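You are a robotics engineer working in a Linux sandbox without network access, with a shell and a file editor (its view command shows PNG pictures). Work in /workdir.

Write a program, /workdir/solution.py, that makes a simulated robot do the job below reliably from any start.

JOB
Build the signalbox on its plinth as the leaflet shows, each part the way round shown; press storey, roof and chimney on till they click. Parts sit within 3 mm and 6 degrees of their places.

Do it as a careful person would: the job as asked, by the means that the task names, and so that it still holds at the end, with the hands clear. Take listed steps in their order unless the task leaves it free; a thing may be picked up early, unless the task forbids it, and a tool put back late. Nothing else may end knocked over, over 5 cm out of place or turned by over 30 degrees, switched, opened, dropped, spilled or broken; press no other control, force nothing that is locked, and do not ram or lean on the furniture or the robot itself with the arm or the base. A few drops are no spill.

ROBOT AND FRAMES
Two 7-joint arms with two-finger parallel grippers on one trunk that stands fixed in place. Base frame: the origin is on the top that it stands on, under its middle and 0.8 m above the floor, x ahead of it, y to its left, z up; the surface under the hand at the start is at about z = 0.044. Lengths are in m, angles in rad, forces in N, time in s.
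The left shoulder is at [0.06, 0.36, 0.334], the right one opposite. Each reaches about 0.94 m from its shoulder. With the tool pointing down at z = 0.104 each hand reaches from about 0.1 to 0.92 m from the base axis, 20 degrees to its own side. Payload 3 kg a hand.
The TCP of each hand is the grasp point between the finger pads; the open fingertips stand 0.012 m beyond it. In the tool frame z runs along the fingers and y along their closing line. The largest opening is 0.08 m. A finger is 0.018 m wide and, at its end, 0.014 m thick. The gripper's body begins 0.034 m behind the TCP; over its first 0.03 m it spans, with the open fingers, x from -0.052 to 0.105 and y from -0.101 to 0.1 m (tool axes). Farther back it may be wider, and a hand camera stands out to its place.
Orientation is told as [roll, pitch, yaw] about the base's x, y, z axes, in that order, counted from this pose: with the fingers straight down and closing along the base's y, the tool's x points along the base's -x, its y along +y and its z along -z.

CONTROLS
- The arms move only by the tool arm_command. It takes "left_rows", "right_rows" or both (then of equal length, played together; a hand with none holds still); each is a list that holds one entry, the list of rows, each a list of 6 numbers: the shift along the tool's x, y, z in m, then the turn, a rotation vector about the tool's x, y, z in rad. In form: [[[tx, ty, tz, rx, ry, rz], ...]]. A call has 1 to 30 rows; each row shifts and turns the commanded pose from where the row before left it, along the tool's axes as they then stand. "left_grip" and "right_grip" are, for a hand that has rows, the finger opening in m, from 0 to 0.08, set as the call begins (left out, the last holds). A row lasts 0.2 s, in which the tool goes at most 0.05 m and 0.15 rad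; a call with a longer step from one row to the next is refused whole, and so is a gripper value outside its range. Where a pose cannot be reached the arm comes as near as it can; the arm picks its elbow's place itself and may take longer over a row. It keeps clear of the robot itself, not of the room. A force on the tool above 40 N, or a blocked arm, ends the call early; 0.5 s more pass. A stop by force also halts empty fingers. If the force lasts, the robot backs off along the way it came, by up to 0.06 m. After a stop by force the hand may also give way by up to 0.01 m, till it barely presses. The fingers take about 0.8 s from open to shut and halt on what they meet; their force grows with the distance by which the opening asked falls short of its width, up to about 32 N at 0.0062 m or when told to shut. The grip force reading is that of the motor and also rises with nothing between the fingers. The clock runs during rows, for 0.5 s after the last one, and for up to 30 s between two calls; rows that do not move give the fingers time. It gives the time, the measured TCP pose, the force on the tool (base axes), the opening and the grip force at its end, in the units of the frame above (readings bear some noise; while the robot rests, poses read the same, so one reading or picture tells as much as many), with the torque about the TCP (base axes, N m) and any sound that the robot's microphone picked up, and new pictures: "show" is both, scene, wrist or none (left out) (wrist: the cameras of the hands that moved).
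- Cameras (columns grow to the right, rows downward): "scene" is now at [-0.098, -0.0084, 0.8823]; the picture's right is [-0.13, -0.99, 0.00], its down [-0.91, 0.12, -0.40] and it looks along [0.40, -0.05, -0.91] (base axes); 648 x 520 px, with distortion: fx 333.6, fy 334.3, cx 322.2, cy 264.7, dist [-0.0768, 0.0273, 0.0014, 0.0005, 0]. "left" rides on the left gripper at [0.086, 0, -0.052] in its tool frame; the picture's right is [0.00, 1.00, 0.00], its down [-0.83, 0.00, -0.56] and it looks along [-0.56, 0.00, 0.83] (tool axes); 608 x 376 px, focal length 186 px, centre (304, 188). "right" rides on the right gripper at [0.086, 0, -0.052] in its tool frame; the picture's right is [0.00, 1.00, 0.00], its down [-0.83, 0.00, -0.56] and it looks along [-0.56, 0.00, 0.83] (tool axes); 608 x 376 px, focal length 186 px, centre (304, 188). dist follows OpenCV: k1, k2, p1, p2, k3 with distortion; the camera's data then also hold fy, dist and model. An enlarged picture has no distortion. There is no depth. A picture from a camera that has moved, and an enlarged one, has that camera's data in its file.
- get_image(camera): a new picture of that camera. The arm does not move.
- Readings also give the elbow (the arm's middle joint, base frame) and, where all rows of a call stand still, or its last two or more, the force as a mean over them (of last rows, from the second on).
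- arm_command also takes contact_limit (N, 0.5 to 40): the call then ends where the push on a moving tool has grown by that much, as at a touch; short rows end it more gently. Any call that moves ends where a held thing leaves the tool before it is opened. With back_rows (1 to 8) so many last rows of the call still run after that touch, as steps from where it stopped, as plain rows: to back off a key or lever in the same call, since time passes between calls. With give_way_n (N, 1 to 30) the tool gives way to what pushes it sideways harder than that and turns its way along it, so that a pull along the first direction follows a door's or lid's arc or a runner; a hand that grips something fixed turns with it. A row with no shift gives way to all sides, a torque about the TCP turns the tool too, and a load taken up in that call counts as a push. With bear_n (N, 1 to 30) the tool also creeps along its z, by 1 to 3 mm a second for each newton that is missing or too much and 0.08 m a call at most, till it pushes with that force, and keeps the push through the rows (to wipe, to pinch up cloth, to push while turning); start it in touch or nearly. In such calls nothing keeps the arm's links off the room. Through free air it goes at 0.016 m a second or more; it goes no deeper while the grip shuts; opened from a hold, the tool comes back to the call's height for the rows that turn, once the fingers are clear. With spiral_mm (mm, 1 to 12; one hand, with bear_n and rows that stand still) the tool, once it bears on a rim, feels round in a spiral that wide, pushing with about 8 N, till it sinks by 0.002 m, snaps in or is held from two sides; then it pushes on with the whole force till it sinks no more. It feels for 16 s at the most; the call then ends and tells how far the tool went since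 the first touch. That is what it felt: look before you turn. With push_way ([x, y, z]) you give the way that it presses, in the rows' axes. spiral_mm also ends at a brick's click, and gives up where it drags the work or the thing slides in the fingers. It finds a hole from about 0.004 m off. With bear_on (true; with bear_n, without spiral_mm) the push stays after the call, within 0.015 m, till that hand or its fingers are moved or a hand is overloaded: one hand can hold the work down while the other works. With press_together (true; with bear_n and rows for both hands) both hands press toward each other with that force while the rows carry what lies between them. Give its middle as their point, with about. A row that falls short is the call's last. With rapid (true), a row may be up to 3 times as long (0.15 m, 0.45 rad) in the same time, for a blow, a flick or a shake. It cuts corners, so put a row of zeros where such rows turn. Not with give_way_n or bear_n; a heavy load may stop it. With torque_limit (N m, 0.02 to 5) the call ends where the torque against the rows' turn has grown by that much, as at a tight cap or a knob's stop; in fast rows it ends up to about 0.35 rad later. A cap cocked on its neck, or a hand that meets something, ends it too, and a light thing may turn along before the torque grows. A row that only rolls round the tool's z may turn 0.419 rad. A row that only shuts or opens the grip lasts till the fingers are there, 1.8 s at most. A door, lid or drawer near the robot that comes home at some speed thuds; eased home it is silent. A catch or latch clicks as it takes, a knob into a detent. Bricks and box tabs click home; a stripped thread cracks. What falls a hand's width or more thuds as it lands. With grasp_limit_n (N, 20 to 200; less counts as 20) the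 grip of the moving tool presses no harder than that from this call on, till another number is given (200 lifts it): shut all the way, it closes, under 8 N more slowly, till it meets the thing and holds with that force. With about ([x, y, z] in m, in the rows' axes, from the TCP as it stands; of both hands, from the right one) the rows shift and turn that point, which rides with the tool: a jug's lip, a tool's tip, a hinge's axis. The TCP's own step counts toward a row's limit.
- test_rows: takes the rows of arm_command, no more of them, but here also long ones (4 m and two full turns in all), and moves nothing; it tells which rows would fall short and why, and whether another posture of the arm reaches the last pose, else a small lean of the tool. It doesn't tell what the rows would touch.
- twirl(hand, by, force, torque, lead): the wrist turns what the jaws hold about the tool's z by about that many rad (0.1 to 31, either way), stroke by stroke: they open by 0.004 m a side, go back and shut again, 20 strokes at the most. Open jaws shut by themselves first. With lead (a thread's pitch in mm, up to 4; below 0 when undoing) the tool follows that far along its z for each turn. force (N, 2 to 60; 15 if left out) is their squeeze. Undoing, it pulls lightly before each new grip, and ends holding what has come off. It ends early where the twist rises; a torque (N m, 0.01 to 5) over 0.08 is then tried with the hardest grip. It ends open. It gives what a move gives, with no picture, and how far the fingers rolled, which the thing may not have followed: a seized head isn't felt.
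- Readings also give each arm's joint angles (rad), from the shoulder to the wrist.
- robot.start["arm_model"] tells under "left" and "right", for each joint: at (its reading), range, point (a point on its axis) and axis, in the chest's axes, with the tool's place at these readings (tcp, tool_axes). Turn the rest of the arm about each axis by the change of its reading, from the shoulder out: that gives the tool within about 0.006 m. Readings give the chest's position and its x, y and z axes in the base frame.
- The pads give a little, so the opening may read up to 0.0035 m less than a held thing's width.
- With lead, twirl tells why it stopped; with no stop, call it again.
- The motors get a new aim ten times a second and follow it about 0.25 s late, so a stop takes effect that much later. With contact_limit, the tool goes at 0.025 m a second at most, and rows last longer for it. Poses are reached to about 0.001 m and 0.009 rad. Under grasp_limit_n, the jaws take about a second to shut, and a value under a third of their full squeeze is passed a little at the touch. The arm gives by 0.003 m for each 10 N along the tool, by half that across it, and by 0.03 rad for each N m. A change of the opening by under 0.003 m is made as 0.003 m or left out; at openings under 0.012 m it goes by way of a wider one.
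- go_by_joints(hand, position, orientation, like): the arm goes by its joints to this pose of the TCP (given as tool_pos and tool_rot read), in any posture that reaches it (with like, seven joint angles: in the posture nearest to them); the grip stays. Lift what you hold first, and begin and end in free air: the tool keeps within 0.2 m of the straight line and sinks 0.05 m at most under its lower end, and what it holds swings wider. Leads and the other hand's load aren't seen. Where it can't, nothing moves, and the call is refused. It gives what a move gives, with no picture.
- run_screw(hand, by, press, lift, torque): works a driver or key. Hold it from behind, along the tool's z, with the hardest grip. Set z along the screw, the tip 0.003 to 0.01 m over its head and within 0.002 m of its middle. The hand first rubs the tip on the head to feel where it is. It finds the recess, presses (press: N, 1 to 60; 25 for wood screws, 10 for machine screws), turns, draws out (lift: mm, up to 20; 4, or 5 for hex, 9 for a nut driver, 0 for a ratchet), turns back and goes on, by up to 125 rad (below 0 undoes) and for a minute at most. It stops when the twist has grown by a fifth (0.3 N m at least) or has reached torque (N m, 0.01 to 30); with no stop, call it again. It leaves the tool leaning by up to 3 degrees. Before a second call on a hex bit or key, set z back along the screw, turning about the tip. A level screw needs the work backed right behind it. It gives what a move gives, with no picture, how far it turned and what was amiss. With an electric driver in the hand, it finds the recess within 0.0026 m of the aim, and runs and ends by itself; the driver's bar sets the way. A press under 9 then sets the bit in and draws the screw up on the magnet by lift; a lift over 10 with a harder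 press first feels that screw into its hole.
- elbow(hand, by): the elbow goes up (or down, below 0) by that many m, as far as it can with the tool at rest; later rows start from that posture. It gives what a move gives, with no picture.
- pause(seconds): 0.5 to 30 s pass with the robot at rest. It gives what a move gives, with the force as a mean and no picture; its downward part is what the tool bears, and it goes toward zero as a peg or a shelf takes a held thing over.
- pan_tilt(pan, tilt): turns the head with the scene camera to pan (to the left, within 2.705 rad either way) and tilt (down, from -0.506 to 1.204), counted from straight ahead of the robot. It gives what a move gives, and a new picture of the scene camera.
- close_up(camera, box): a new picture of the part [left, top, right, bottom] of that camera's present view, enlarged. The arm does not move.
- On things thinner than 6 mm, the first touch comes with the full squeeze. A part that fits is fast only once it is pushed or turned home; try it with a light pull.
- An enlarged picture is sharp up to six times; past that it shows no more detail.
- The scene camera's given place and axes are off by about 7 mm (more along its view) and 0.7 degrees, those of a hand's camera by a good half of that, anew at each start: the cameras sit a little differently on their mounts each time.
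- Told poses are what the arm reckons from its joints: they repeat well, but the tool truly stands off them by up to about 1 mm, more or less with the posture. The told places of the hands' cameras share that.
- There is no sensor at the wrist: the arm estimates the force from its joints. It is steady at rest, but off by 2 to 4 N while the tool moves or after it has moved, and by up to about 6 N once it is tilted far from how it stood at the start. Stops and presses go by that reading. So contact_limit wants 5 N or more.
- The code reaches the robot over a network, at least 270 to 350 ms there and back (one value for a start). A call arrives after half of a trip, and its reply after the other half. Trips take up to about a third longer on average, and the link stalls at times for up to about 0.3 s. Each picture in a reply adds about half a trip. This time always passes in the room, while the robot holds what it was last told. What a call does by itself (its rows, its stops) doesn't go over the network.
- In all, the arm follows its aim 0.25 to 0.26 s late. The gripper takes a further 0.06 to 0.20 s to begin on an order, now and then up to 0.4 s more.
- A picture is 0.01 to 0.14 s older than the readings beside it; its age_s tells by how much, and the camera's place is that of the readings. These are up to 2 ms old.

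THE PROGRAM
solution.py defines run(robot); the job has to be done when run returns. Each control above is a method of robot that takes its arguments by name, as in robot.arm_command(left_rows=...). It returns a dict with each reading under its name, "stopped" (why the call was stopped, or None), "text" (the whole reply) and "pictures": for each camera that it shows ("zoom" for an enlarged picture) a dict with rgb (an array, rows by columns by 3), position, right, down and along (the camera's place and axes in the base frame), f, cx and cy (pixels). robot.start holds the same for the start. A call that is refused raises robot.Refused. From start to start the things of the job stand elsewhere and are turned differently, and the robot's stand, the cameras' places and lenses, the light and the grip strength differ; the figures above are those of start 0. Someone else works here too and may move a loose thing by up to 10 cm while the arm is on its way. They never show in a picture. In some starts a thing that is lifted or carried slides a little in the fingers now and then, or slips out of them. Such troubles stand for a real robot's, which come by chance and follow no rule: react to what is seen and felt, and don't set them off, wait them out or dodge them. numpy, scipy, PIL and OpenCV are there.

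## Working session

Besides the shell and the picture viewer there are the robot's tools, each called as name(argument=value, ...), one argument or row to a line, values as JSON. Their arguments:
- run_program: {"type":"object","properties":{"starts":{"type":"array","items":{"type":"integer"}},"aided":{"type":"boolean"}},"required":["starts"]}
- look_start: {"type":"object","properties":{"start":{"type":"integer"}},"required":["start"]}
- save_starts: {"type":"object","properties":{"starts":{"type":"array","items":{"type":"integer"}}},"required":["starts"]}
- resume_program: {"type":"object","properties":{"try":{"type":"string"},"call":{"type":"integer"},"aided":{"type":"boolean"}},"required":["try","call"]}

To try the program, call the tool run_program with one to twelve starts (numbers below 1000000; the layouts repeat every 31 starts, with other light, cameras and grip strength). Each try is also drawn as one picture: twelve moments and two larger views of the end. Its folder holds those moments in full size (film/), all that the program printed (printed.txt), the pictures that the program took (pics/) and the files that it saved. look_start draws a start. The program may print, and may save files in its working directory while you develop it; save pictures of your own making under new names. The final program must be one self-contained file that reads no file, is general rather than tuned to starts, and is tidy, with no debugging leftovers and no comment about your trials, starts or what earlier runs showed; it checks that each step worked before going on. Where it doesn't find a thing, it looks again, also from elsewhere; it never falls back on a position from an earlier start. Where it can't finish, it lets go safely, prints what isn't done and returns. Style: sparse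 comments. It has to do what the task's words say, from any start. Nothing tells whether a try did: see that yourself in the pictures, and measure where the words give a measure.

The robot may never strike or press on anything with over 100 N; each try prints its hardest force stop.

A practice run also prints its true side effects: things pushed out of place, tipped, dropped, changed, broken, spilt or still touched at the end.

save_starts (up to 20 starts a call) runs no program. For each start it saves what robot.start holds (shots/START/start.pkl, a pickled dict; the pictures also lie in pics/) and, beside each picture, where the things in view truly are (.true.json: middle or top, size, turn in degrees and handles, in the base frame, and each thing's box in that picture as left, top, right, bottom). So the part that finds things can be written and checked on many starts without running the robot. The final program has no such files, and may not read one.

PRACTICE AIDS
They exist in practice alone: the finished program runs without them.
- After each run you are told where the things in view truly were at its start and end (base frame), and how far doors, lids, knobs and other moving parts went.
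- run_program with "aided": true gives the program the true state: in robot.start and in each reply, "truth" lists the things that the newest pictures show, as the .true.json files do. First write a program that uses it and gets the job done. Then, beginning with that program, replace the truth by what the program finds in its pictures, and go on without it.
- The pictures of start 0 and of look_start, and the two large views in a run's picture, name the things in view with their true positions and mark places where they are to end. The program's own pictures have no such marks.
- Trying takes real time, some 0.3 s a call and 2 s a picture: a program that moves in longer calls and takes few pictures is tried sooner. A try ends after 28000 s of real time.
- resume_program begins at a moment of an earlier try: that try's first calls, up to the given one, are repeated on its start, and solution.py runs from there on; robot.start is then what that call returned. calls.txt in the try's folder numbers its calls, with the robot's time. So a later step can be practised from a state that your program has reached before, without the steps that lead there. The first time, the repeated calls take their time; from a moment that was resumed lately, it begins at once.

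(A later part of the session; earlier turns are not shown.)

```bash
cd /workdir && cat src/e_parts.py && cat off.py t54.py
```

```text
# ---------------------------------------------------------------- the kit (mm; x toward the stairs, y to the back)

def plinth_pieces():
    post = [block((49, 58), (23, 32), (0, 60), CREAM), block((46, 49), (28.4, 32), (0, 59.4), CREAM),
            block((46, 49.6), (20, 23.6), (0, 59.4), CREAM), block((54.4, 58), (20, 23), (0, 59.4), CREAM)]
    return ([block((-73, 97), (-48, 48), (-10, 0), CREAM)] + mirrored(post)
            + rim((59.6, 87.7), (-41, 31.2), (0, 4.5), 2.75, CREAM))


def panel(xs, zs, layer, colour):
    return block(xs, (-2 - 0.02 * layer, 2 + 0.02 * layer), zs, colour)


def wall_pieces(half):
    return [block((-half, half), (-2, 2), (0, 59.9), BRICK), block((-half, half), (-2, 2), (59.9, 60), CREAM)]


def window_pieces():
    window = [panel((12.4, 31.6), (18.5, 43.5), 1, CREAM), panel((10.7, 33.3), (43.5, 47), 1, CREAM)]
    window += [panel(xs, zs, 2, BLACK) for xs in ((14.2, 21.2), (22.8, 29.8)) for zs in ((20, 31), (32.7, 43.3))]
    return wall_pieces(48.5) + mirrored(window, sy=(1,))


def door_pieces():
    return wall_pieces(22.5) + [panel((-10.8, 10.8), (1, 49.7), 1, CREAM), panel((-12.3, 12.3), (49.7, 53), 1, CREAM),
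                                panel((-9.3, 9.3), (1, 49.7), 2, GREEN)]


def floor_pieces():
    def arc(angles):
        return np.array([(-36 + r * np.cos(a), 11 + r * np.sin(a), z)
                         for r in (7.3, 9.7) for a in angles for z in (9, 14)]), STEEL

    pieces = [block((-58, 58), (-32, 32), (5.1, 9), GREEN), block((-54.1, 54.1), (-26, 26), (8, 9.02), WOOD),
              block((-45.6, 45.6), (-23, 23), (0, 5.1), PLAIN)]
    pieces += [arc(np.array([k, k + 1]) * np.pi / 8) for k in range(16)]
    pieces += mirrored([block((45.7, 52.6), (18.65, 25.5), (9, 13), GREEN)])
    return pieces + rim((-25, 37), (-18, 0), (9, 17.9), 2.5, BLACK)


def heater_pieces():
    return ([rod(0, 0, 6.4, (0, 22), BLACK), rod(0, 0, (6.4, 5), (22, 24.5), BLACK), rod(0, 0, 2, (24.5, 43.5), BLACK)]
            + [rod(0, 0, 6.55, (z - 0.5, z + 0.5), BUSY) for z in (6.5, 14.5, 21.5)])


def lever_pieces():
    pieces = [block((-28, 28), (-6, 6), (0, 18), BLACK)]
    for x in (-22.5, -13.5, -4.5, 4.5, 13.5, 22.5):
        pieces += [block((x - 1.7, x + 1.7), (-5.1, 5.1), (17, 18.3), BUSY), rod(x, 0, 1.1, (32.3, 38.3), STEEL),
                   block((x - 1, x + 1), (-1.3, 1.3), (18.3, 32.3), BUSY)]
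    return pieces


def storey_pieces():
    def band(zs, colour):
        return rim((-56, 56), (-29, 29), zs, 3, colour)

    pieces = band((0, 21), CREAM) + band((21, 24), GREEN) + band((51, 56), GREEN)
    pieces += mirrored([block((51, 56), (26, 29), (24, 51), CREAM), block((53, 56), (24, 26), (24, 51), CREAM)])
    pieces += mirrored([block((x - 1, x + 1), (26, 29), (24, 51), CREAM) for x in (-36, -18, 0, 18, 36)], sx=(1,))
    pieces += mirrored([block((53, 56), (-1, 1), (24, 51), CREAM)], sy=(1,))
    return pieces + [block((55.5, 56.2), (2, 23), (0, 37.5), GREEN)]


def sign_picture():
    """The storey's sign, at three pixels to the millimetre."""
    ink = np.zeros((33, 138), np.float32)
    for word, left, width in (('EAST', 14, 51), ('YARD', 71, 53)):
        letters = cv2.putText(np.zeros((60, 200), np.uint8), word, (10, 45), cv2.FONT_HERSHEY_SIMPLEX, 1.5, 255, 5)
        x, y, w, h = cv2.boundingRect(letters)
        ink[10:23, left:left + width] = cv2.resize(letters[y:y + h, x:x + w], (width, 13), interpolation=cv2.INTER_AREA)
    return -cv2.rectangle(ink, (5, 4), (132, 27), 255)


def facade(view, T, depth):
    """The middle of the storey's boarded band on the side that faces -y at T, seen squarely, if the view shows it."""
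    x, z = np.meshgrid(np.arange(-25, 25, 1 / 3), np.arange(20, 5, -1 / 3))
    points = apply(T, np.stack([x, np.full_like(x, -depth), z], 2) * MM)
    facing = unit(points.mean((0, 1)) - view.camera[:3, 3]) @ T[:3, 1]
    if facing > 0.33 and view.shows(points[10:-5:5, 10:-10:5].reshape(-1, 3)).mean() > 0.95:
        pixels = view.project(points)[0].astype(np.float32)
        return np.log(cv2.remap(view.rgb, pixels, None, cv2.INTER_LINEAR) + np.float32(8))
    return None


def way_round(T, views):
    """The votes of the storey's sides and ends for the pose T, less those for T turned round."""
    def details(image):
        return blur(image, 1.6) - blur(image, 5)

    votes, sign = 0, details(sign_picture())
    for view in views:
        for vote, turn in ((1, 0), (-1, np.pi)):
            front, end = facade(view, T @ rot_z(turn), 29), facade(view, T @ rot_z(turn + np.pi / 2), 56)
            if front is not None:
                match = cv2.matchTemplate(details(front.mean(2)), sign, cv2.TM_CCOEFF_NORMED).max()
                votes += vote * ramp(match, 0.48, 0.15)
            if end is not None:
                red, green, blue = np.median(end[:, 90:135], (0, 1)) - np.median(end[:, 27:72], (0, 1))
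                votes += vote * ramp(green - red - (red + green + blue) / 12, 0.21, 0.15)
    return votes


def roof_pieces():
    def gable(half, lift, colour):
        profile = ((-35.6, 5), (35.6, 5), (35.6, 5.4 + lift), (-35.6, 5.4 + lift), (0, 22.4 + lift))
        return np.array([(x, y, z) for x in (-half, half) for y, z in profile]), colour

    return ([gable(62.9, 1, SLATE), gable(63, 0, PLAIN), block((-52, 52), (-25, 25), (0, 5), PLAIN)]
            + rim((-39, -21), (-9, 9), (18, 34), 4.3, STEEL))


def chimney_pieces():
    tip = np.array([(x * r, y * r, z) for x in (1, -1) for y in (1, -1) for r, z in ((2.9, 0), (4, 1.3), (4, 9))])
    return ([(tip, BRICK), block((-7, 7), (-7, 7), (9, 26.8), BRICK), block((-8, 8), (-8, 8), (26.8, 29.4), CREAM),
             rod(0, 0, (3.9, 3.1), (29.4, 38.7), BRICK), rod(0, 0, 3.7, (38.7, 39.7), BRICK)])


def stairs_pieces():
    pieces = [block((-11, 11), (-33, 33), (0, 6.5), GREEN)]
    for k in range(8):
        y, z = -27.7 + 5.19 * k, 13.6 + 7.2 * k
        back = 33 if k == 7 else y + 5.19
        pieces += [block((-11, 11), (y, back), (6.5, z - 0.8), GREEN),
                   block((-11, 11), (y - 0.6, back), (z - 0.8, z), WOOD)]
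    return pieces


STAIRS_SLIDE = 0.028
UPRIGHT = [np.eye(4)]
TOPPLED = [rot_x(np.pi / 2), rot_x(-np.pi / 2), rot_y(np.pi / 2), rot_y(-np.pi / 2), rot_x(np.pi)]
LEANING = [pose(turn=np.arccos(up[2]) * unit(np.cross(up, UP))) for up in sphere(60)]


class Part:
    """A part of the kit. Each face pair is: closing axis, its span, the spans of the other two axes, and a merit."""

    def __init__(self, name, pieces, colour, turns, body, faces=(), seat=(0, 0, 0), yaw=0, depth=0, base='plinth',
                 top=(0, 0, 0), topples=()):
        self.name, self.colour, self.turns, self.faces, self.base = name, colour, turns, faces, base
        self.shape = Shape(pieces, 1.5 if np.ptp(np.vstack([v for v, _ in pieces]), axis=0).max() < 70 else 2.5)
        self.body = np.array([solid(*spans) for spans in body])
        self.seat, self.depth = shift(*np.multiply(seat, MM)) @ rot_z(yaw * DEG), depth * MM
        self.top, self.topples = np.multiply(top, MM), list(topples)
        self.set_down, self.pose, self.last_seen = self.seat, None, None
        self.misses, self.setbacks, self.stays, self.visited = [], [], [], []
        self.grasps, self.seat_value, self.best, self.stages, self.patience = None, None, 0, None, 0.6
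        self.clicks, self.tries = name in ('storey', 'roof', 'chimney'), 0
        self.clicked = self.fitted = self.dropped = self.aside = False

    def at(self, T):
        twin = copy.copy(self)
        twin.pose = T
        return twin

    def forget(self):
        self.pose, self.last_seen = None, self.middle()

    def trust(self, kind, T):
        """Less for a kind of target that has failed with the present hold, and least for the very same."""
        return np.prod([0.3 if np.abs(T - failed).max() < 0.3 else 0.7
                        for failed_kind, failed in self.setbacks if failed_kind == kind])

    def boxes(self):
        return carried(self.pose, self.body)

    def copies(self, T):
        """The poses in which the part looks the same as at T."""
        return T @ np.array([rot_z(k * 2 * np.pi / self.turns) for k in range(self.turns)])

    def lookalikes(self, T):
        """The poses that half turns about its middle make of T."""
        half_turns = np.array([rot_x(np.pi), rot_y(np.pi), rot_z(np.pi)])
        return T @ shift(*self.shape.centre) @ half_turns @ shift(*-self.shape.centre)

    def stances(self, rest, step):
        """Its poses over the origin when it rests so, at headings a step apart."""
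        yaws = np.arange(0, 2 * np.pi / (self.turns if rest[2, 2] == 1 else 1), step)
        return [rot_z(yaw) @ resting(self.shape, rest) for yaw in yaws]

    def middle(self):
        return apply(self.pose, self.shape.centre)

    def mass_centre(self):
        return apply(self.pose, np.average(self.body[:, :3], 0, self.body[:, 12:].prod(1)))

    def bearing(self):
        """The heading of an axis that lies level."""
        x, y = self.pose[:2, np.abs(self.pose[2, :3]).argmin()]
        return np.arctan2(y, x)

    def outline(self, T=None):
        return apply(self.pose if T is None else T, self.shape.corners)


def plinth_part():
    body = [((46 * x, 58 * x), (20 * y, 32 * y), (0, 60)) for x in (1, -1) for y in (1, -1)]
    body += [((-73, 97), (-48, 48), (-10, 0)), ((59.6, 87.7), (-41, 31.2), (0, 4.5))]
    return Part('plinth', plinth_pieces(), CREAM, 1, body)


def wall_part(name, pieces, half, seat, yaw):
    spans = ((-half, half), (-2, 2), (0, 60))
    faces = [(1, spans, 1), (0, spans, 0.6), (2, spans, 0.3)]
    return Part(name, pieces, BRICK, 2, [spans], faces, seat, yaw, depth=60, top=(0, 0, 60))


def floor_part():
    slab, slot = ((-58, 58), (-32, 32), (5, 9)), ((-25, 37), (-18, 0), (9, 18))
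    body = [slab, slot, ((-45.6, 45.6), (-23, 23), (0, 5)), ((-46, -26), (1, 21), (9, 14))]
    faces = [(1, slot, 1), (1, slab, 1), (0, slot, 0.8)]
    return Part('floor', floor_pieces(), GREEN, 1, body, faces, (0, 0, 55), depth=5, top=(6, -9, 18))


def heater_part():
    body = [((-6.4, 6.4), (-6.4, 6.4), (0, 22)), ((-2, 2), (-2, 2), (22, 43.5))]
    faces = [(1, ((-1, 1), (-6.4, 6.4), (0, 22)), 1), (2, ((-2, 2), (-2, 2), (0, 43.5)), 0.7)]
    return Part('heater', heater_pieces(), BLACK, 16, body, faces, (-36, 11, 64.6), depth=5, base='floor',
                top=(0, 0, 43.5))


def lever_part():
    frame = ((-28, 28), (-6, 6), (0, 18))
    body = [frame, ((-24, 24), (-1.3, 1.3), (18, 38.3))]
    faces = [(1, frame, 1), (0, frame, 0.5), (0, ((-28, 28), (-6, 6), (11, 18)), 0.7)]
    return Part('lever frame', lever_pieces(), BLACK, 2, body, faces, (6, -9, 64.8), depth=9, base='floor',
                top=(0, 0, 38.3), topples=TOPPLED[:1])


def storey_part():
    whole = ((-56, 56), (-29, 29), (0, 56))
    faces = [(1, whole, 1)] + [(2, ((-56, 56), ys, (0, 56)), 0.7) for ys in ((26, 29), (-29, -26))]
    return Part('storey', storey_pieces(), GREEN, 1, [whole], faces, (0, 0, 64), depth=4, base='floor', top=(0, 0, 56))


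def roof_part():
    eaves, socket = ((-63, 63), (-35.6, 35.6), (5, 7)), ((-39, -21), (-9, 9), (20, 34))
    body = [eaves, socket, ((-63, 63), (-35.6, 35.6), (5, 10.4)), ((-52, 52), (-25, 25), (0, 5))]
    body += [((-63, 63), (-y, y), (5, z)) for y, z in ((27, 14.7), (18, 19.1), (9, 23.4))]
    faces = [(1, socket, 1), (1, eaves, 0.7), (0, socket, 0.7)]
    return Part('roof', roof_pieces(), SLATE, 1, body, faces, (0, 0, 115.7), depth=4.5, base='storey', top=(0, 0, 23.4))


def chimney_part():
    stack, flue = ((-7.5, 7.5), (-7.5, 7.5), (9, 29.4)), ((-3.5, 3.5), (-3.5, 3.5), (0, 39.7))
    return Part('chimney', chimney_pieces(), BRICK, 4, [stack, flue], [(1, stack, 1), (2, flue, 0.7)], (-30, 0, 140.6),
                depth=9, base='roof', top=(0, 0, 39.7), topples=TOPPLED[:1])


def stairs_part():
    """The stairs are set down with their front end on the rim of their pocket, and then pushed back into it."""
    steps = (-33, 6.5), (-28.3, 20.8), (-17.9, 35.2), (-7.5, 49.6), (2.8, 64)
    faces = [(0, ((-11, 11), (-33, 33), (0, 64)), 1), (2, ((-11, 11), (8.6, 33), (0, 64)), 0.8)]
    faces += [(1, ((-11, 11), (-28.3 + 5.19 * k, 33), (6.4 + 7.2 * k, 13.6 + 7.2 * k)), 0.7) for k in (0, 4, 6)]
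    stairs = Part('stairs', stairs_pieces(), GREEN, 1, [((-11, 11), (y, 33), (0, z)) for y, z in steps], faces,
                  (73.65, -4.9, 0), depth=4.5, top=(0, 20, 64), topples=TOPPLED[2:4])
    tilt = np.arctan(0.0045 / (0.0664 - STAIRS_SLIDE))
    stairs.set_down = stairs.seat @ shift(y=0.033 - STAIRS_SLIDE) @ rot_x(-tilt) @ shift(y=-0.033)
    return stairs


def kit_parts():
    """The parts in the order of the leaflet."""
    return [wall_part('long blind wall', wall_pieces(48.5), 48.5, (0, 26, 0), 0),
            wall_part('short blind wall', wall_pieces(22.5), 22.5, (52, 0, 0), 90),
            wall_part('window wall', window_pieces(), 48.5, (0, -26, 0), 0),
            wall_part('door wall', door_pieces(), 22.5, (-52, 0, 0), 90),
            floor_part(), heater_part(), lever_part(), storey_part(), roof_part(), chimney_part(), stairs_part()]
from dev import *
import time,types
exec(open('/workdir/src/d_motion.py').read());exec(open('/workdir/src/f_bench.py').read());exec(open('/workdir/src/g_grasp.py').read());exec(open('/workdir/src/h_plan.py').read());exec(open('/workdir/src/i_build.py').read())
class FakeArm:
    def __init__(s,**k): s.__dict__.update(k)
def mkviews(L,final=True):
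    arms={n:FakeArm(name=n,mount_error=np.eye(4),white=np.ones(3,np.float32)) for n in('left','right')}
    vs=[]
    for i,l in enumerate(L):
        a=arms[l['cam']];a.mount_error=l['mount'];a.white=l['white']
        v=View(l['pic'],a,l['hands']);v.tag=l['tag'];v.id=i;v.l=l;vs.append(v)
    return arms,vs
def show(v,items,scale=1.5,crop=True,gain=1.3):
    o=types.SimpleNamespace(rgb=v.rgb,T=v.camera,proj=lambda P:v.project(P)[0])
    im=draw(o,items,scale,crop,gain).copy()
    if im.size: cv2.putText(im,'%d %s'%(v.id,v.arm.name[0]),(3,14),0,0.5,(0,255,255))
    return im
rng=np.random.default_rng(0)
import glob
RUNS=[os.path.basename(r) for r in sorted(glob.glob('/workdir/runs/012_*'))]
B=Builder(types.SimpleNamespace(start=pickle.load(open('/workdir/shots/0/start.pkl','rb'))))
for a in B.arms: a.q=PARKED;a.tool=a.kin.forward(PARKED)[0]
PT=B.named
NAMES={'plinth': 'stone plinth', 'floor': 'plank floor', 'heater': 'black model heater', 'storey': 'glazed storey', 'roof': 'slate roof', 'chimney': 'brick chimney', 'stairs': 'green staircase'}
def desc(T): return '%s %s'%(np.round(T[:3,3]*1e3,1),np.round(Rotation.from_matrix(T[:3,:3]).as_euler('xyz',True),2))
def tr(L,n): return L[-1]['truth'].get(NAMES.get(n,n))
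def prep(run):
    L=load(run);arms,vs=mkviews(L);cal=pickle.load(open('/workdir/cal.pkl','rb'))
    B.plinth.pose=L[-1]['poses']['plinth'][0]
    if run in cal:
        for n,a in arms.items(): a.mount_error=cal[run][0][n]
        B.plinth.pose=cal[run][1]
    for p in B.parts: p.pose=None
    return L,vs
def err(p,T,t):
    d=np.linalg.norm(apply(T,p.shape.centre)-t['centre'])*1e3
    per=360/p.turns;y=(heading(T)/DEG-t['yaw']+per/2)%per-per/2
    return d,y,np.arccos(np.clip(T[2,2],-1,1))/DEG-t['tilt']
def truepose(p,L,views):
    t=tr(L,p.name);c=t['centre'];G=[]
    if t['tilt']>60:
        for r in TOPPLED[:4]:
            for y in np.arange(24)*np.pi/12: G.append(shift(*c)@rot_z(y)@r@shift(*-p.shape.centre))
    else:
        a=t['tilt']*DEG
        for y in np.arange(12)*np.pi/6: G.append(shift(*c)@pose(turn=(a*np.cos(y),a*np.sin(y),0))@rot_z(t['yaw']*DEG)@shift(*-p.shape.centre))
    G=np.array(G);P,s=climb(p.shape,G,views,[.003]*3,rng,150,20)
    P,s=climb(p.shape,P[:5],views,[.003]*3+[.0015]*5,rng,300)
    return fit(p.shape,P[0],views).pose
def layout(s):
    t=truth(s);w=t['long blind wall']['centre'];K=shift(w[0]-.0678,w[1]-.1797,.024)@rot_z(-np.pi/2);B.plinth.pose=K
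    for p in B.parts:
        d=t.get(NAMES.get(p.name,p.name));p.fitted=False;p.stays=[];p.patience=0.6;p.visited=[]
        if d is None: p.pose=shift(.16,.12,0);continue
        y,a=d['yaw']*DEG,d['tilt']*DEG
        if p.name=='chimney': R=rot_z(y)@rot_y(-a)
        elif d['tilt']>60: R=rot_z(y)@(rot_x(a) if p.name=='lever frame' else rot_y(a))
        else:
            k=apply(inv(K),d['centre']);R=(rot_y(-a) if k[1]+.222<k[0]+.251 else rot_x(-a))@rot_z(y)
        p.pose=shift(*d['centre'])@R@shift(*-p.shape.centre)
    B.racks=np.array([solid(np.multiply((-1,1),w.body[0,12]/MM),(side*2.5,side*8),(0,15),w.pose) for w in B.parts[:4] for side in (1,-1)])
from off import *
import re,sys
np.set_printoptions(suppress=True,linewidth=200,precision=1,floatmode='fixed')
def cases(run,names):
    N=open(f'runs/{run}/notes.txt').read().split('\n');part=None;last=None;out=[]
    for i,l in enumerate(N):
        m=re.match(r'\[(\d+) \d+s p(\d+)\] (.*)',l)
        if not m: continue
        t=m.group(3)
        if t.startswith('====='): part=t[6:]
        if t.startswith('gauge') and 'steady' in N[i-1] and 'steady' in N[i-2]: last=int(m.group(2))
        if t.startswith('  at') and last and part in names:
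            v=np.array([float(x) for x in re.findall(r'-?\d+\.?\d*',t)]);out.append((part,last,v,'snap' in N[i-1]));last=None
    return out
def setup(L,vs,p):
    own,post=vs[p-2],vs[p-1];l=own.l
    for k,(T,f) in l['poses'].items(): PT[k].pose,PT[k].fitted=T,f
    B.racks=l['racks'];h=own.arm.name;name,hold=l['holds'][h];arm=getattr(B,h)
    for v in (own,post): v.arm.mount_error=v.l['mount'];v.arm.white=v.l['white'];v.drift=np.eye(4)
    arm.tool=l['TL' if h=='left' else 'TR'];arm.holds=PT[name];arm.hold=hold;arm.other.holds=None
    return arm,PT[name],own,post
if __name__=='__main__':
  for run in sorted(os.path.basename(r) for r in glob.glob('runs/03[3568]_*')):
    L=load(run);arms,vs=mkviews(L)
    for name,p,at,snap in cases(run,sys.argv[1].split(',')):
        arm,part,own,post=setup(L,vs,p);base=PT[part.base];notes=[]
        B.note=lambda *w:notes.append(w)
        V=[B.steady(v,base,part) for v in (own,post)];P0=B.gauge(arm,V)
        f=fit(part.shape,P0,V[1:],NARROWING,(P0,within(1.2,0.2)))
        print(run[9:],name[:5],'own',np.round(notes[0][2],2),notes[0][3],notes[0][4][:3],'post',np.round(notes[1][2],2),'g',round(notes[2][1],2),'| post says',-offset(P0,f.pose)[:3]/MM,round(f.share,2),f.seen,'| at',at[:3],'snap'*snap)
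```

```bash
cd /workdir && cat src/c_vision.py
```

```text
# ---------------------------------------------------------------- pictures

CAMERA = shift(0.0864, 0, -0.052) @ rot_y(-34.23 * DEG) @ rot_z(np.pi / 2)
FOCAL, FRAME = 186.2, np.array([608, 376])


def blur(image, sigma):
    return cv2.GaussianBlur(image, (0, 0), sigma)


def ramp(value, middle, span):
    return np.clip((value - middle) / span, -1, 1)


def box_depths(eye, rays, boxes):
    """How far along each ray the nearest box begins."""
    nearest = np.full(len(rays), np.inf, np.float32)
    for c, R, h in zip(*split(np.asarray(boxes))):
        start, rate = ((eye - c) @ R).astype(np.float32), (R.T @ rays.T).astype(np.float32) + np.float32(1e-9)
        middle, spread = -start[:, None] / rate, h[:, None].astype(np.float32) / np.abs(rate)
        enter, leave = (middle - spread).max(0), (middle + spread).min(0)
        nearest = np.where((enter < leave) & (enter > 0.012), np.minimum(nearest, enter), nearest)
    return nearest


class View:
    """A picture of a hand's camera. Its screen holds the depth of known things that may hide a part."""

    def __init__(self, picture, arm, hands):
        self.arm, self.hands, self.rgb = arm, hands, picture['rgb']
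        self.told = np.eye(4)
        self.told[:3, :3] = Rotation.from_matrix(np.c_[picture['right'], picture['down'], picture['along']]).as_matrix()
        self.told[:3, 3] = picture['position']
        self.f, self.middle = picture['f'], np.array([picture['cx'], picture['cy']]) - 0.5
        self.size = np.array(self.rgb.shape[1::-1])
        self.drift, self.shows_base = np.eye(4), False
        self.screen = np.full(self.size[::-1] // 4 + 1, np.inf, np.float32)
        self.levels = {}

    @property
    def camera(self):
        return self.drift @ self.told @ self.arm.mount_error

    def behind(self, boxes):
        view = copy.copy(self)
        v, u = np.indices(self.screen.shape).reshape(2, -1) * 4 + 1.5
        rays = np.c_[(np.c_[u, v] - self.middle) / self.f, np.ones(len(u))] @ self.camera[:3, :3].T
        depth = box_depths(self.camera[:3, 3], rays, np.vstack([self.hands, boxes]))
        view.screen = cv2.erode(np.minimum(depth, 9).reshape(self.screen.shape), np.ones((3, 3))) + 2 * MM
        return view

    def project(self, points):
        p = apply(inv(self.camera), points)
        return p[..., :2] / np.maximum(p[..., 2:], 1e-3) * self.f + self.middle, p[..., 2]

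    def shows(self, points):
        uv, depth = self.project(points)
        u, v = np.clip(uv, 0, self.size - 1).astype(int).T // 4
        return (uv > 3).all(1) & (uv < self.size - 4).all(1) & (depth > 0.02) & (depth < self.screen[v, u])

    def tone(self, level=0):
        """Colour values in which steps of brightness and of hue count alike."""
        if ('tone', level) not in self.levels:
            root = np.sqrt(self.shrunk(level) / 255 + 0.01)
            grey = root.mean(2, keepdims=True)
            self.levels['tone', level] = blur(grey + 2 * (root - grey), 0.8)
        return self.levels['tone', level]

    def shrunk(self, level):
        scale = 0.5 ** level
        return cv2.resize(self.rgb.astype(np.float32), None, fx=scale, fy=scale, interpolation=cv2.INTER_AREA)

    def evidence(self, level):
        """Eight maps of edges by direction, then one map for each colour, all from -127 to 127."""
        if level not in self.levels:
            maps = self._edge_maps(level) + self._colour_maps(level)
            self.levels[level] = (127 * np.array(maps)).astype(np.int8)
        return self.levels[level]

    def _gradients(self, level):
        gx, gy = (cv2.Sobel(self.tone(level), cv2.CV_32F, k, 1 - k) / 8 for k in (1, 0))
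        return (gx * gx).mean(2), (gx * gy).mean(2), (gy * gy).mean(2)

    def _edge_maps(self, level):
        xx, xy, yy = self._gradients(level)
        across, strength = 0.5 * np.arctan2(2 * xy, xx - yy), np.sqrt(np.hypot(2 * xy, xx - yy))
        dx, dy = ((1e4 * strength * f(across)).astype(np.int16) for f in (np.cos, np.sin))
        weight = (cv2.Canny(dx, dy, 30, 30, L2gradient=True) > 0) * np.clip((strength - 0.003) / 0.012, 0, 1)
        maps = []
        for k in range(8):
            aligned = np.maximum(-np.cos(2 * across - k * np.pi / 4) - 0.55, 0) / 0.45
            near = np.minimum(3.8 * blur((weight * aligned).astype(np.float32), 1.5), 1)
            maps.append(near - blur(near, 6))
        return maps

    def _colour_maps(self, level):
        r, g, b = np.log(blur(self.shrunk(level), 0.7) / self.arm.white + 8).transpose(2, 0, 1)
        red, warm, light = r - g, g - b, (r + g + b) / 3
        off_wood = np.abs(red - 0.45 * warm)
        grain = blur(np.abs(light - blur(light, 2.5)), 2)
        dark = 0.5 * (blur(light, 12) + np.log(np.median(self.rgb) + 8)) - light
        return [ramp(0.25 * warm - red, 0.13, 0.09), ramp(red - 0.45 * warm, 0.13, 0.12),
                np.minimum(ramp(dark, 0.4, 0.3), ramp(-off_wood, -0.22, 0.1)),
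                np.minimum(ramp(-np.hypot(red, warm + 0.05), -0.17, 0.07), ramp(grain, 0.017, 0.012)),
                0.5 * np.minimum(ramp(-np.abs(warm - 0.24), -0.19, 0.06), ramp(-off_wood, -0.13, 0.07)),
                0.5 * np.minimum(ramp(warm, 0.22, 0.12), ramp(-off_wood, -0.18, 0.08)),
                cv2.resize(self.busy(), light.shape[::-1], interpolation=cv2.INTER_AREA)]

    def busy(self):
        """Where edges of more than one direction lie close together, from -1 to 1."""
        if 'busy' not in self.levels:
            xx, xy, yy = (blur(product, 4) for product in self._gradients(0))
            weaker = np.sqrt(np.maximum(xx + yy - np.hypot(2 * xy, xx - yy), 1e-9) / 2)
            self.levels['busy'] = ramp(weaker - np.percentile(weaker, 30), 0.005, 0.004)
        return self.levels['busy']


def white_of(views):
    """The colour of the commonest near-grey surface."""
    pixels = np.vstack([view.shrunk(2).reshape(-1, 3) for view in views])
    pixels = np.log(pixels[(pixels.min(1) > 50) & (pixels.max(1) < 245)])
    tint = pixels - pixels.mean(1, keepdims=True)
    tint = tint[np.abs(tint).max(1) < 0.2]
    coolness = tint[:, 2] - tint[:, 0]
    return np.exp(np.median(tint[coolness > np.percentile(coolness, 60)], axis=0)).astype(np.float32)


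# ---------------------------------------------------------------- matching shapes to pictures

def likeness(shape, poses, views, tolerance, count):
    """How well each pose of the shape agrees with the pictures' edges and colours, from about 0 to 1."""
    edges, spots = shape.points[:min(count, 400)], shape.spots[:count // 2]
    n = len(edges)
    samples = np.c_[np.vstack([edges, spots]), np.ones(n + len(spots))].T.astype(np.float32)
    runs = shape.runs[:n].T.astype(np.float32)
    total, seen = np.zeros((2, len(poses), 2))
    centres = poses[:, :3, :3] @ shape.centre + poses[:, :3, 3]
    for view in views:
        uv, depth = view.project(centres)
        slack = (shape.radius * view.f / np.maximum(depth, 0.05))[:, None]
        near = np.flatnonzero((depth > 0.03) & (uv > -slack / 2).all(1) & (uv < view.size + slack / 2).all(1))
        if not len(near):
            continue
        level = int(np.clip(np.round(np.log2(tolerance * view.f / np.median(depth[near]) / 2.2)), 0, 3))
        maps, scale = view.evidence(level), 0.5 ** level
        for batch in np.array_split(near, 1 + len(near) * count // 60000):
            M = (inv(view.camera) @ poses[batch])[:, :3].astype(np.float32)
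            outlook = ((-(M[:, None, :, 3] @ M[:, :, :3])[:, 0] - shape.centre) @ OUTLOOKS.T).argmax(1)
            x, y, z = (M.transpose(1, 0, 2).reshape(-1, 4) @ samples).reshape(3, len(batch), -1)
            dx, dy, dz = (M[:, :, :3].transpose(1, 0, 2).reshape(-1, 3) @ runs).reshape(3, len(batch), -1)
            x, y = x / z, y / z
            u, v = (np.clip(w * np.float32(view.f) + np.float32(m + 0.5), 0, s - 1)
                    for w, m, s in zip((x, y), view.middle, view.size))
            shown = np.hstack([shape.edge_shows[outlook, :n], shape.spot_shows[outlook, :len(spots)]])
            shown &= (u > 0) & (v > 0) & (u < view.size[0] - 1) & (v < view.size[1] - 1)
            shown &= z < view.screen[v.astype(np.int32) >> 2, u.astype(np.int32) >> 2]
            kind = np.empty(u.shape, np.int32)
            direction = np.arctan2(dy - y[:, :n] * dz, dx - x[:, :n] * dz)
            kind[:, :n] = (direction * np.float32(8 / np.pi) + 8.5).astype(np.int32) & 7
            kind[:, n:] = 8 + shape.spot_colours[:len(spots)]
            value = maps[kind, (v * scale).astype(np.int32), (u * scale).astype(np.int32)] * shown
            total[batch] += np.c_[value[:, :n].sum(1), value[:, n:].sum(1)]
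            seen[batch] += np.c_[shown[:, :n].sum(1), shown[:, n:].sum(1)]
    return total / 127 / (seen + (0.4 * n, 0.4 * len(spots) + 0.1)) @ (1.0, 0.4)


def jostle(shape, poses, spread, copies, random):
    """Copies of the poses, shifted and turned about the shape's middle at random; the first stays as it is."""
    steps = random.normal(size=(len(poses), copies, 6)) * spread * random.uniform(0.3, 1.3, (len(poses), copies, 1))
    steps *= random.random(steps.shape) < 0.6
    steps[:, 0] = 0
    out = np.repeat(poses[:, None], copies, axis=1)
    centres = out[..., :3, :3] @ shape.centre + out[..., :3, 3]
    turns = Rotation.from_rotvec(steps[..., 3:].reshape(-1, 3)).as_matrix()
    out[..., :3, :3] = turns.reshape(-1, copies, 3, 3) @ out[..., :3, :3]
    out[..., :3, 3] = centres + steps[..., :3] - out[..., :3, :3] @ shape.centre
    return out


def distinct(shape, poses, scores, count, apart):
    """Which poses are the best, leaving out any that lies close to a better one."""
    order = np.argsort(-scores)[:60 * count]
    marks = poses[order, :3] @ np.c_[shape.centre + 0.6 * shape.radius * np.eye(3), np.ones(3)].T
    kept = []
    while len(order) and len(kept) < count:
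        kept.append(order[0])
        far = np.linalg.norm(marks - marks[0], axis=1).max(1) > apart
        order, marks = order[far], marks[far]
    return kept


def climb(shape, poses, views, tolerances, random, count=120, copies=40, unlikely=lambda poses: 0):
    """Improve each pose by random steps at ever finer tolerance; the best come first."""
    for tolerance in tolerances:
        spread = tolerance * np.repeat([0.8, 1.5 / shape.radius], 3)
        trials = jostle(shape, poses, spread, copies, random)
        flat = trials.reshape(-1, 4, 4)
        scores = (likeness(shape, flat, views, tolerance, count) - unlikely(flat)).reshape(len(poses), copies)
        poses, scores = trials[np.arange(len(poses)), scores.argmax(1)], scores.max(1)
    order = np.argsort(-scores)
    return poses[order], scores[order]


def edge_offsets(view, points, runs, span):
    """Edges of the picture across each model edge: their offsets in pixels, their weights, and the way across."""
    uv = view.project(points)[0]
    along = unit(view.project(points + 1e-4 * runs)[0] - uv)
    across = np.c_[-along[:, 1], along[:, 0]]
    steps = np.arange(-span - 2, span + 3.0)
    grid = (uv[:, None, None] + steps[:, None, None] * across[:, None, None]
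            + np.linspace(-3, 3, 5)[:, None] * along[:, None, None]).reshape(len(uv), -1, 2).astype(np.float32)
    profile = cv2.remap(view.tone(), grid[..., 0], grid[..., 1], cv2.INTER_LINEAR, borderMode=cv2.BORDER_REPLICATE)
    profile = profile.reshape(len(uv), len(steps), 5, 3).mean(2)
    slope = np.linalg.norm(profile[:, 2:] - profile[:, :-2], axis=2)
    a, b, c = slope[:, :-2], slope[:, 1:-1], slope[:, 2:]
    offsets = steps[2:-2] + np.clip(0.5 * (a - c) / np.minimum(a - 2 * b + c, -1e-9), -0.5, 0.5)
    weights = ((b >= a) & (b > c)) * np.clip((b - 0.012) / 0.04, 0, 1) * b / (slope.max(1, keepdims=True) + 1e-6)
    return offsets, weights, across


def within(millimetres, degrees):
    """The firmness (inverse covariance) of a pose that is known that well."""
    return np.diag(np.r_[np.ones(3) * millimetres * MM, np.ones(3) * degrees * DEG] ** -2.0)


Fit = collections.namedtuple('Fit', 'pose firmness share seen')


def fit(shape, T, views, spans=(1.5, 1.0, 0.6, 0.5), prior=None):
    """Pull the shape's edges onto the pictures' edges. The prior is a pose and its firmness."""
    home, hold = prior or (T, within(30, 30))
    firmness, share, seen = hold, 0.0, 0
    for span in spans:
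        rows = []
        for view in views:
            eye = view.camera[:3, 3]
            points = apply(T, shape.points)
            shown = view.shows(points) & shape.edges_seen(apply(inv(T), eye))
            if shown.sum() < 4:
                continue
            points = points[shown]
            local = apply(inv(view.camera), points)
            pixels = max(2.0, span * MM * view.f / np.median(local[:, 2]))
            offsets, weights, across = edge_offsets(view, points, shape.runs[shown] @ T[:3, :3].T, int(1.5 * pixels))
            pull = np.c_[across, -(across * local[:, :2]).sum(1) / local[:, 2]] * view.f / local[:, 2:]
            pull = pull @ view.camera[:3, :3].T
            rows.append((np.c_[pull, np.cross(points - T[:3, 3], pull)], offsets, weights, pixels / 2.5))
        if not rows:
            break
        step, strayed = np.zeros(6), offset(home, T)
        for width in (1.5, 1.2, 1, 1):
            firmness, push, matched = hold.copy(), -hold @ strayed, []
            for J, offsets, weights, sigma in rows:
                belief = weights * np.exp(-0.5 * ((offsets - (J @ step)[:, None]) / (width * sigma)) ** 2)
                matched.append(belief.sum(1) / (belief.sum(1) + 0.25))
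                aim = (belief * offsets).sum(1) / (belief.sum(1) + 1e-9)
                weighted = J.T * matched[-1] / (2 * sigma) ** 2
                firmness, push = firmness + weighted @ J, push + weighted @ aim
            step = np.linalg.solve(firmness, push)
        T, matched = nudge(T, step), np.concatenate(matched)
        share, seen = (matched > 0.45).mean(), len(matched)
    return Fit(T, firmness, share, seen)


def agreement(shape, found, views):
    return likeness(shape, found.pose[None], views, 0.8 * MM, 400)[0] + 0.5 * found.share


def resting(shape, turn):
    """The shape turned so, with its middle over the origin and its lowest point on it."""
    middle = apply(turn, shape.centre)
    return shift(-middle[0], -middle[1], -apply(turn, shape.corners)[:, 2].min()) @ turn


def is_steady(shape, turn):
    """Whether the shape stands safely on a level top when it is turned so."""
    corners = apply(resting(shape, turn), shape.corners)
    foot = corners[corners[:, 2] < 0.0012, :2]
    return (len(foot) > 2 and np.ptp(foot, axis=0).min() > 0.25 * corners[:, 2].max()
            and (foot.min(0) < 0.002).all() and (foot.max(0) > -0.002).all())


def sweep(part, rests, places, views, scene, random, count=6):
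    """The likeliest poses of a part that rests at one of the places in the scene, with their scores."""
    def unlikely(poses):
        clear = separation(carried(poses, part.body), scene, 0.015)
        return 15 * np.maximum(np.abs(clear) - 0.003, 0) if len(scene) else 0

    shape = part.shape
    middles = places[:, :3, 3] + (0, 0, 0.015)
    total, seen = np.zeros((2, len(places)))
    for view in views:
        uv, depth = view.project(middles)
        shown = view.shows(middles)
        if shown.any():
            sigma = 0.2 * shape.radius * view.f / np.median(depth[shown])
            u, v = (uv[shown] / 2).astype(int).T
            hue, busy = (blur(np.maximum(view.evidence(1)[8 + k], 0) / np.float32(127), sigma)[v, u]
                         for k in (part.colour, BUSY))
            total[shown] += np.sqrt((hue + 0.02) * busy)
            seen[shown] += 1
    stances = np.array([T for rest in rests for T in part.stances(rest, 0.009 / shape.radius)])
    places = places[np.argsort(-total / (seen + 0.5))[:min(1000, 300000 // len(stances))]]
    poses = (places[:, None] @ stances).reshape(-1, 4, 4)
    coarse = min(0.005, 0.12 * shape.radius)
    poses = poses[np.argsort(-likeness(shape, poses, views, coarse, 40))[:4000]]
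    scores = likeness(shape, poses, views, coarse, 160) - unlikely(poses)
    for kept, tolerances, samples in ((50, [coarse] * 6, 100), (2 * count, [coarse] * 4 + [coarse / 2] * 6, 200)):
        poses = poses[distinct(shape, poses, scores, kept, 0.3 * shape.radius)]
        poses, scores = climb(shape, poses, views, tolerances, random, samples, 30, unlikely)
    best = distinct(shape, poses, scores, count, 0.3 * shape.radius)
    return poses[best], scores[best]


class Sighting:
    """A part's pose as each of several pictures shows it alone."""

    def __init__(self, part, T, views, tolerances, random):
        self.pose, self.home, self.hold, self.rows = T, T, within(100, 100), []
        wobble = inv(within(0.4, 0.08))
        if part.turns > 4:
            wobble[3:, 3:] += np.outer(T[:3, 2], T[:3, 2])
        shares, scores = [], []
        for view in views:
            rough = climb(part.shape, np.array([T] * 3), [view], tolerances, random, 200, 30)[0][0]
            found = fit(part.shape, rough, [view])
            seen = min(part.copies(found.pose), key=lambda twin: gap(twin, T)[1])
            firmness = inv(inv(found.firmness) + wobble) * found.share ** 2
            self.rows.append((view.arm, view.told, inv(view.camera) @ seen, firmness))
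            shares.append(found.share)
            scores.append(likeness(part.shape, seen[None], [view], 0.8 * MM, 400)[0])
        self.shares, self.scores = np.array(shares), np.array(scores)
        self.trust = np.ones(len(views))

    def merit(self):
        return (self.scores + 0.5 * self.shares).mean()


def reconcile(sightings, arms):
    """Find how the cameras sit on their mounts, and the sighted poses, so that all pictures agree."""
    slots = np.eye(6 * (len(arms) + len(sightings))).reshape(len(arms) + len(sightings), 6, -1)
    for leeway in (3000, 300, 60, 20, 20, 20):
        rows = [(J, -offset(np.eye(4), arm.mount_error), within(5, 0.5)) for arm, J in zip(arms, slots)]
        for sighting, J in zip(sightings, slots[len(arms):]):
            rows.append((J, offset(sighting.pose, sighting.home), sighting.hold))
            for k, (arm, told, local, W) in enumerate(sighting.rows):
                camera = told @ arm.mount_error
                R, error = camera[:3, :3], offset(sighting.pose, camera @ local)
                mount = np.block([[R, R @ np.cross(local[:3, 3], np.eye(3))], [np.zeros((3, 3)), R]])
                sighting.trust[k] = 1 / (1 + error @ W @ error / leeway)
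                rows.append((J - mount @ slots[arms.index(arm)], error, sighting.trust[k] * W))
        firmness, push = sum(J.T @ W @ J for J, _, W in rows), sum(J.T @ W @ error for J, error, W in rows)
        steps = np.linalg.solve(firmness, push).reshape(-1, 6)
        for arm, step in zip(arms, steps):
            arm.mount_error = arm.mount_error @ pose(step[:3], step[3:])
        for sighting, step in zip(sightings, steps[len(arms):]):
            sighting.pose = nudge(sighting.pose, step)
```

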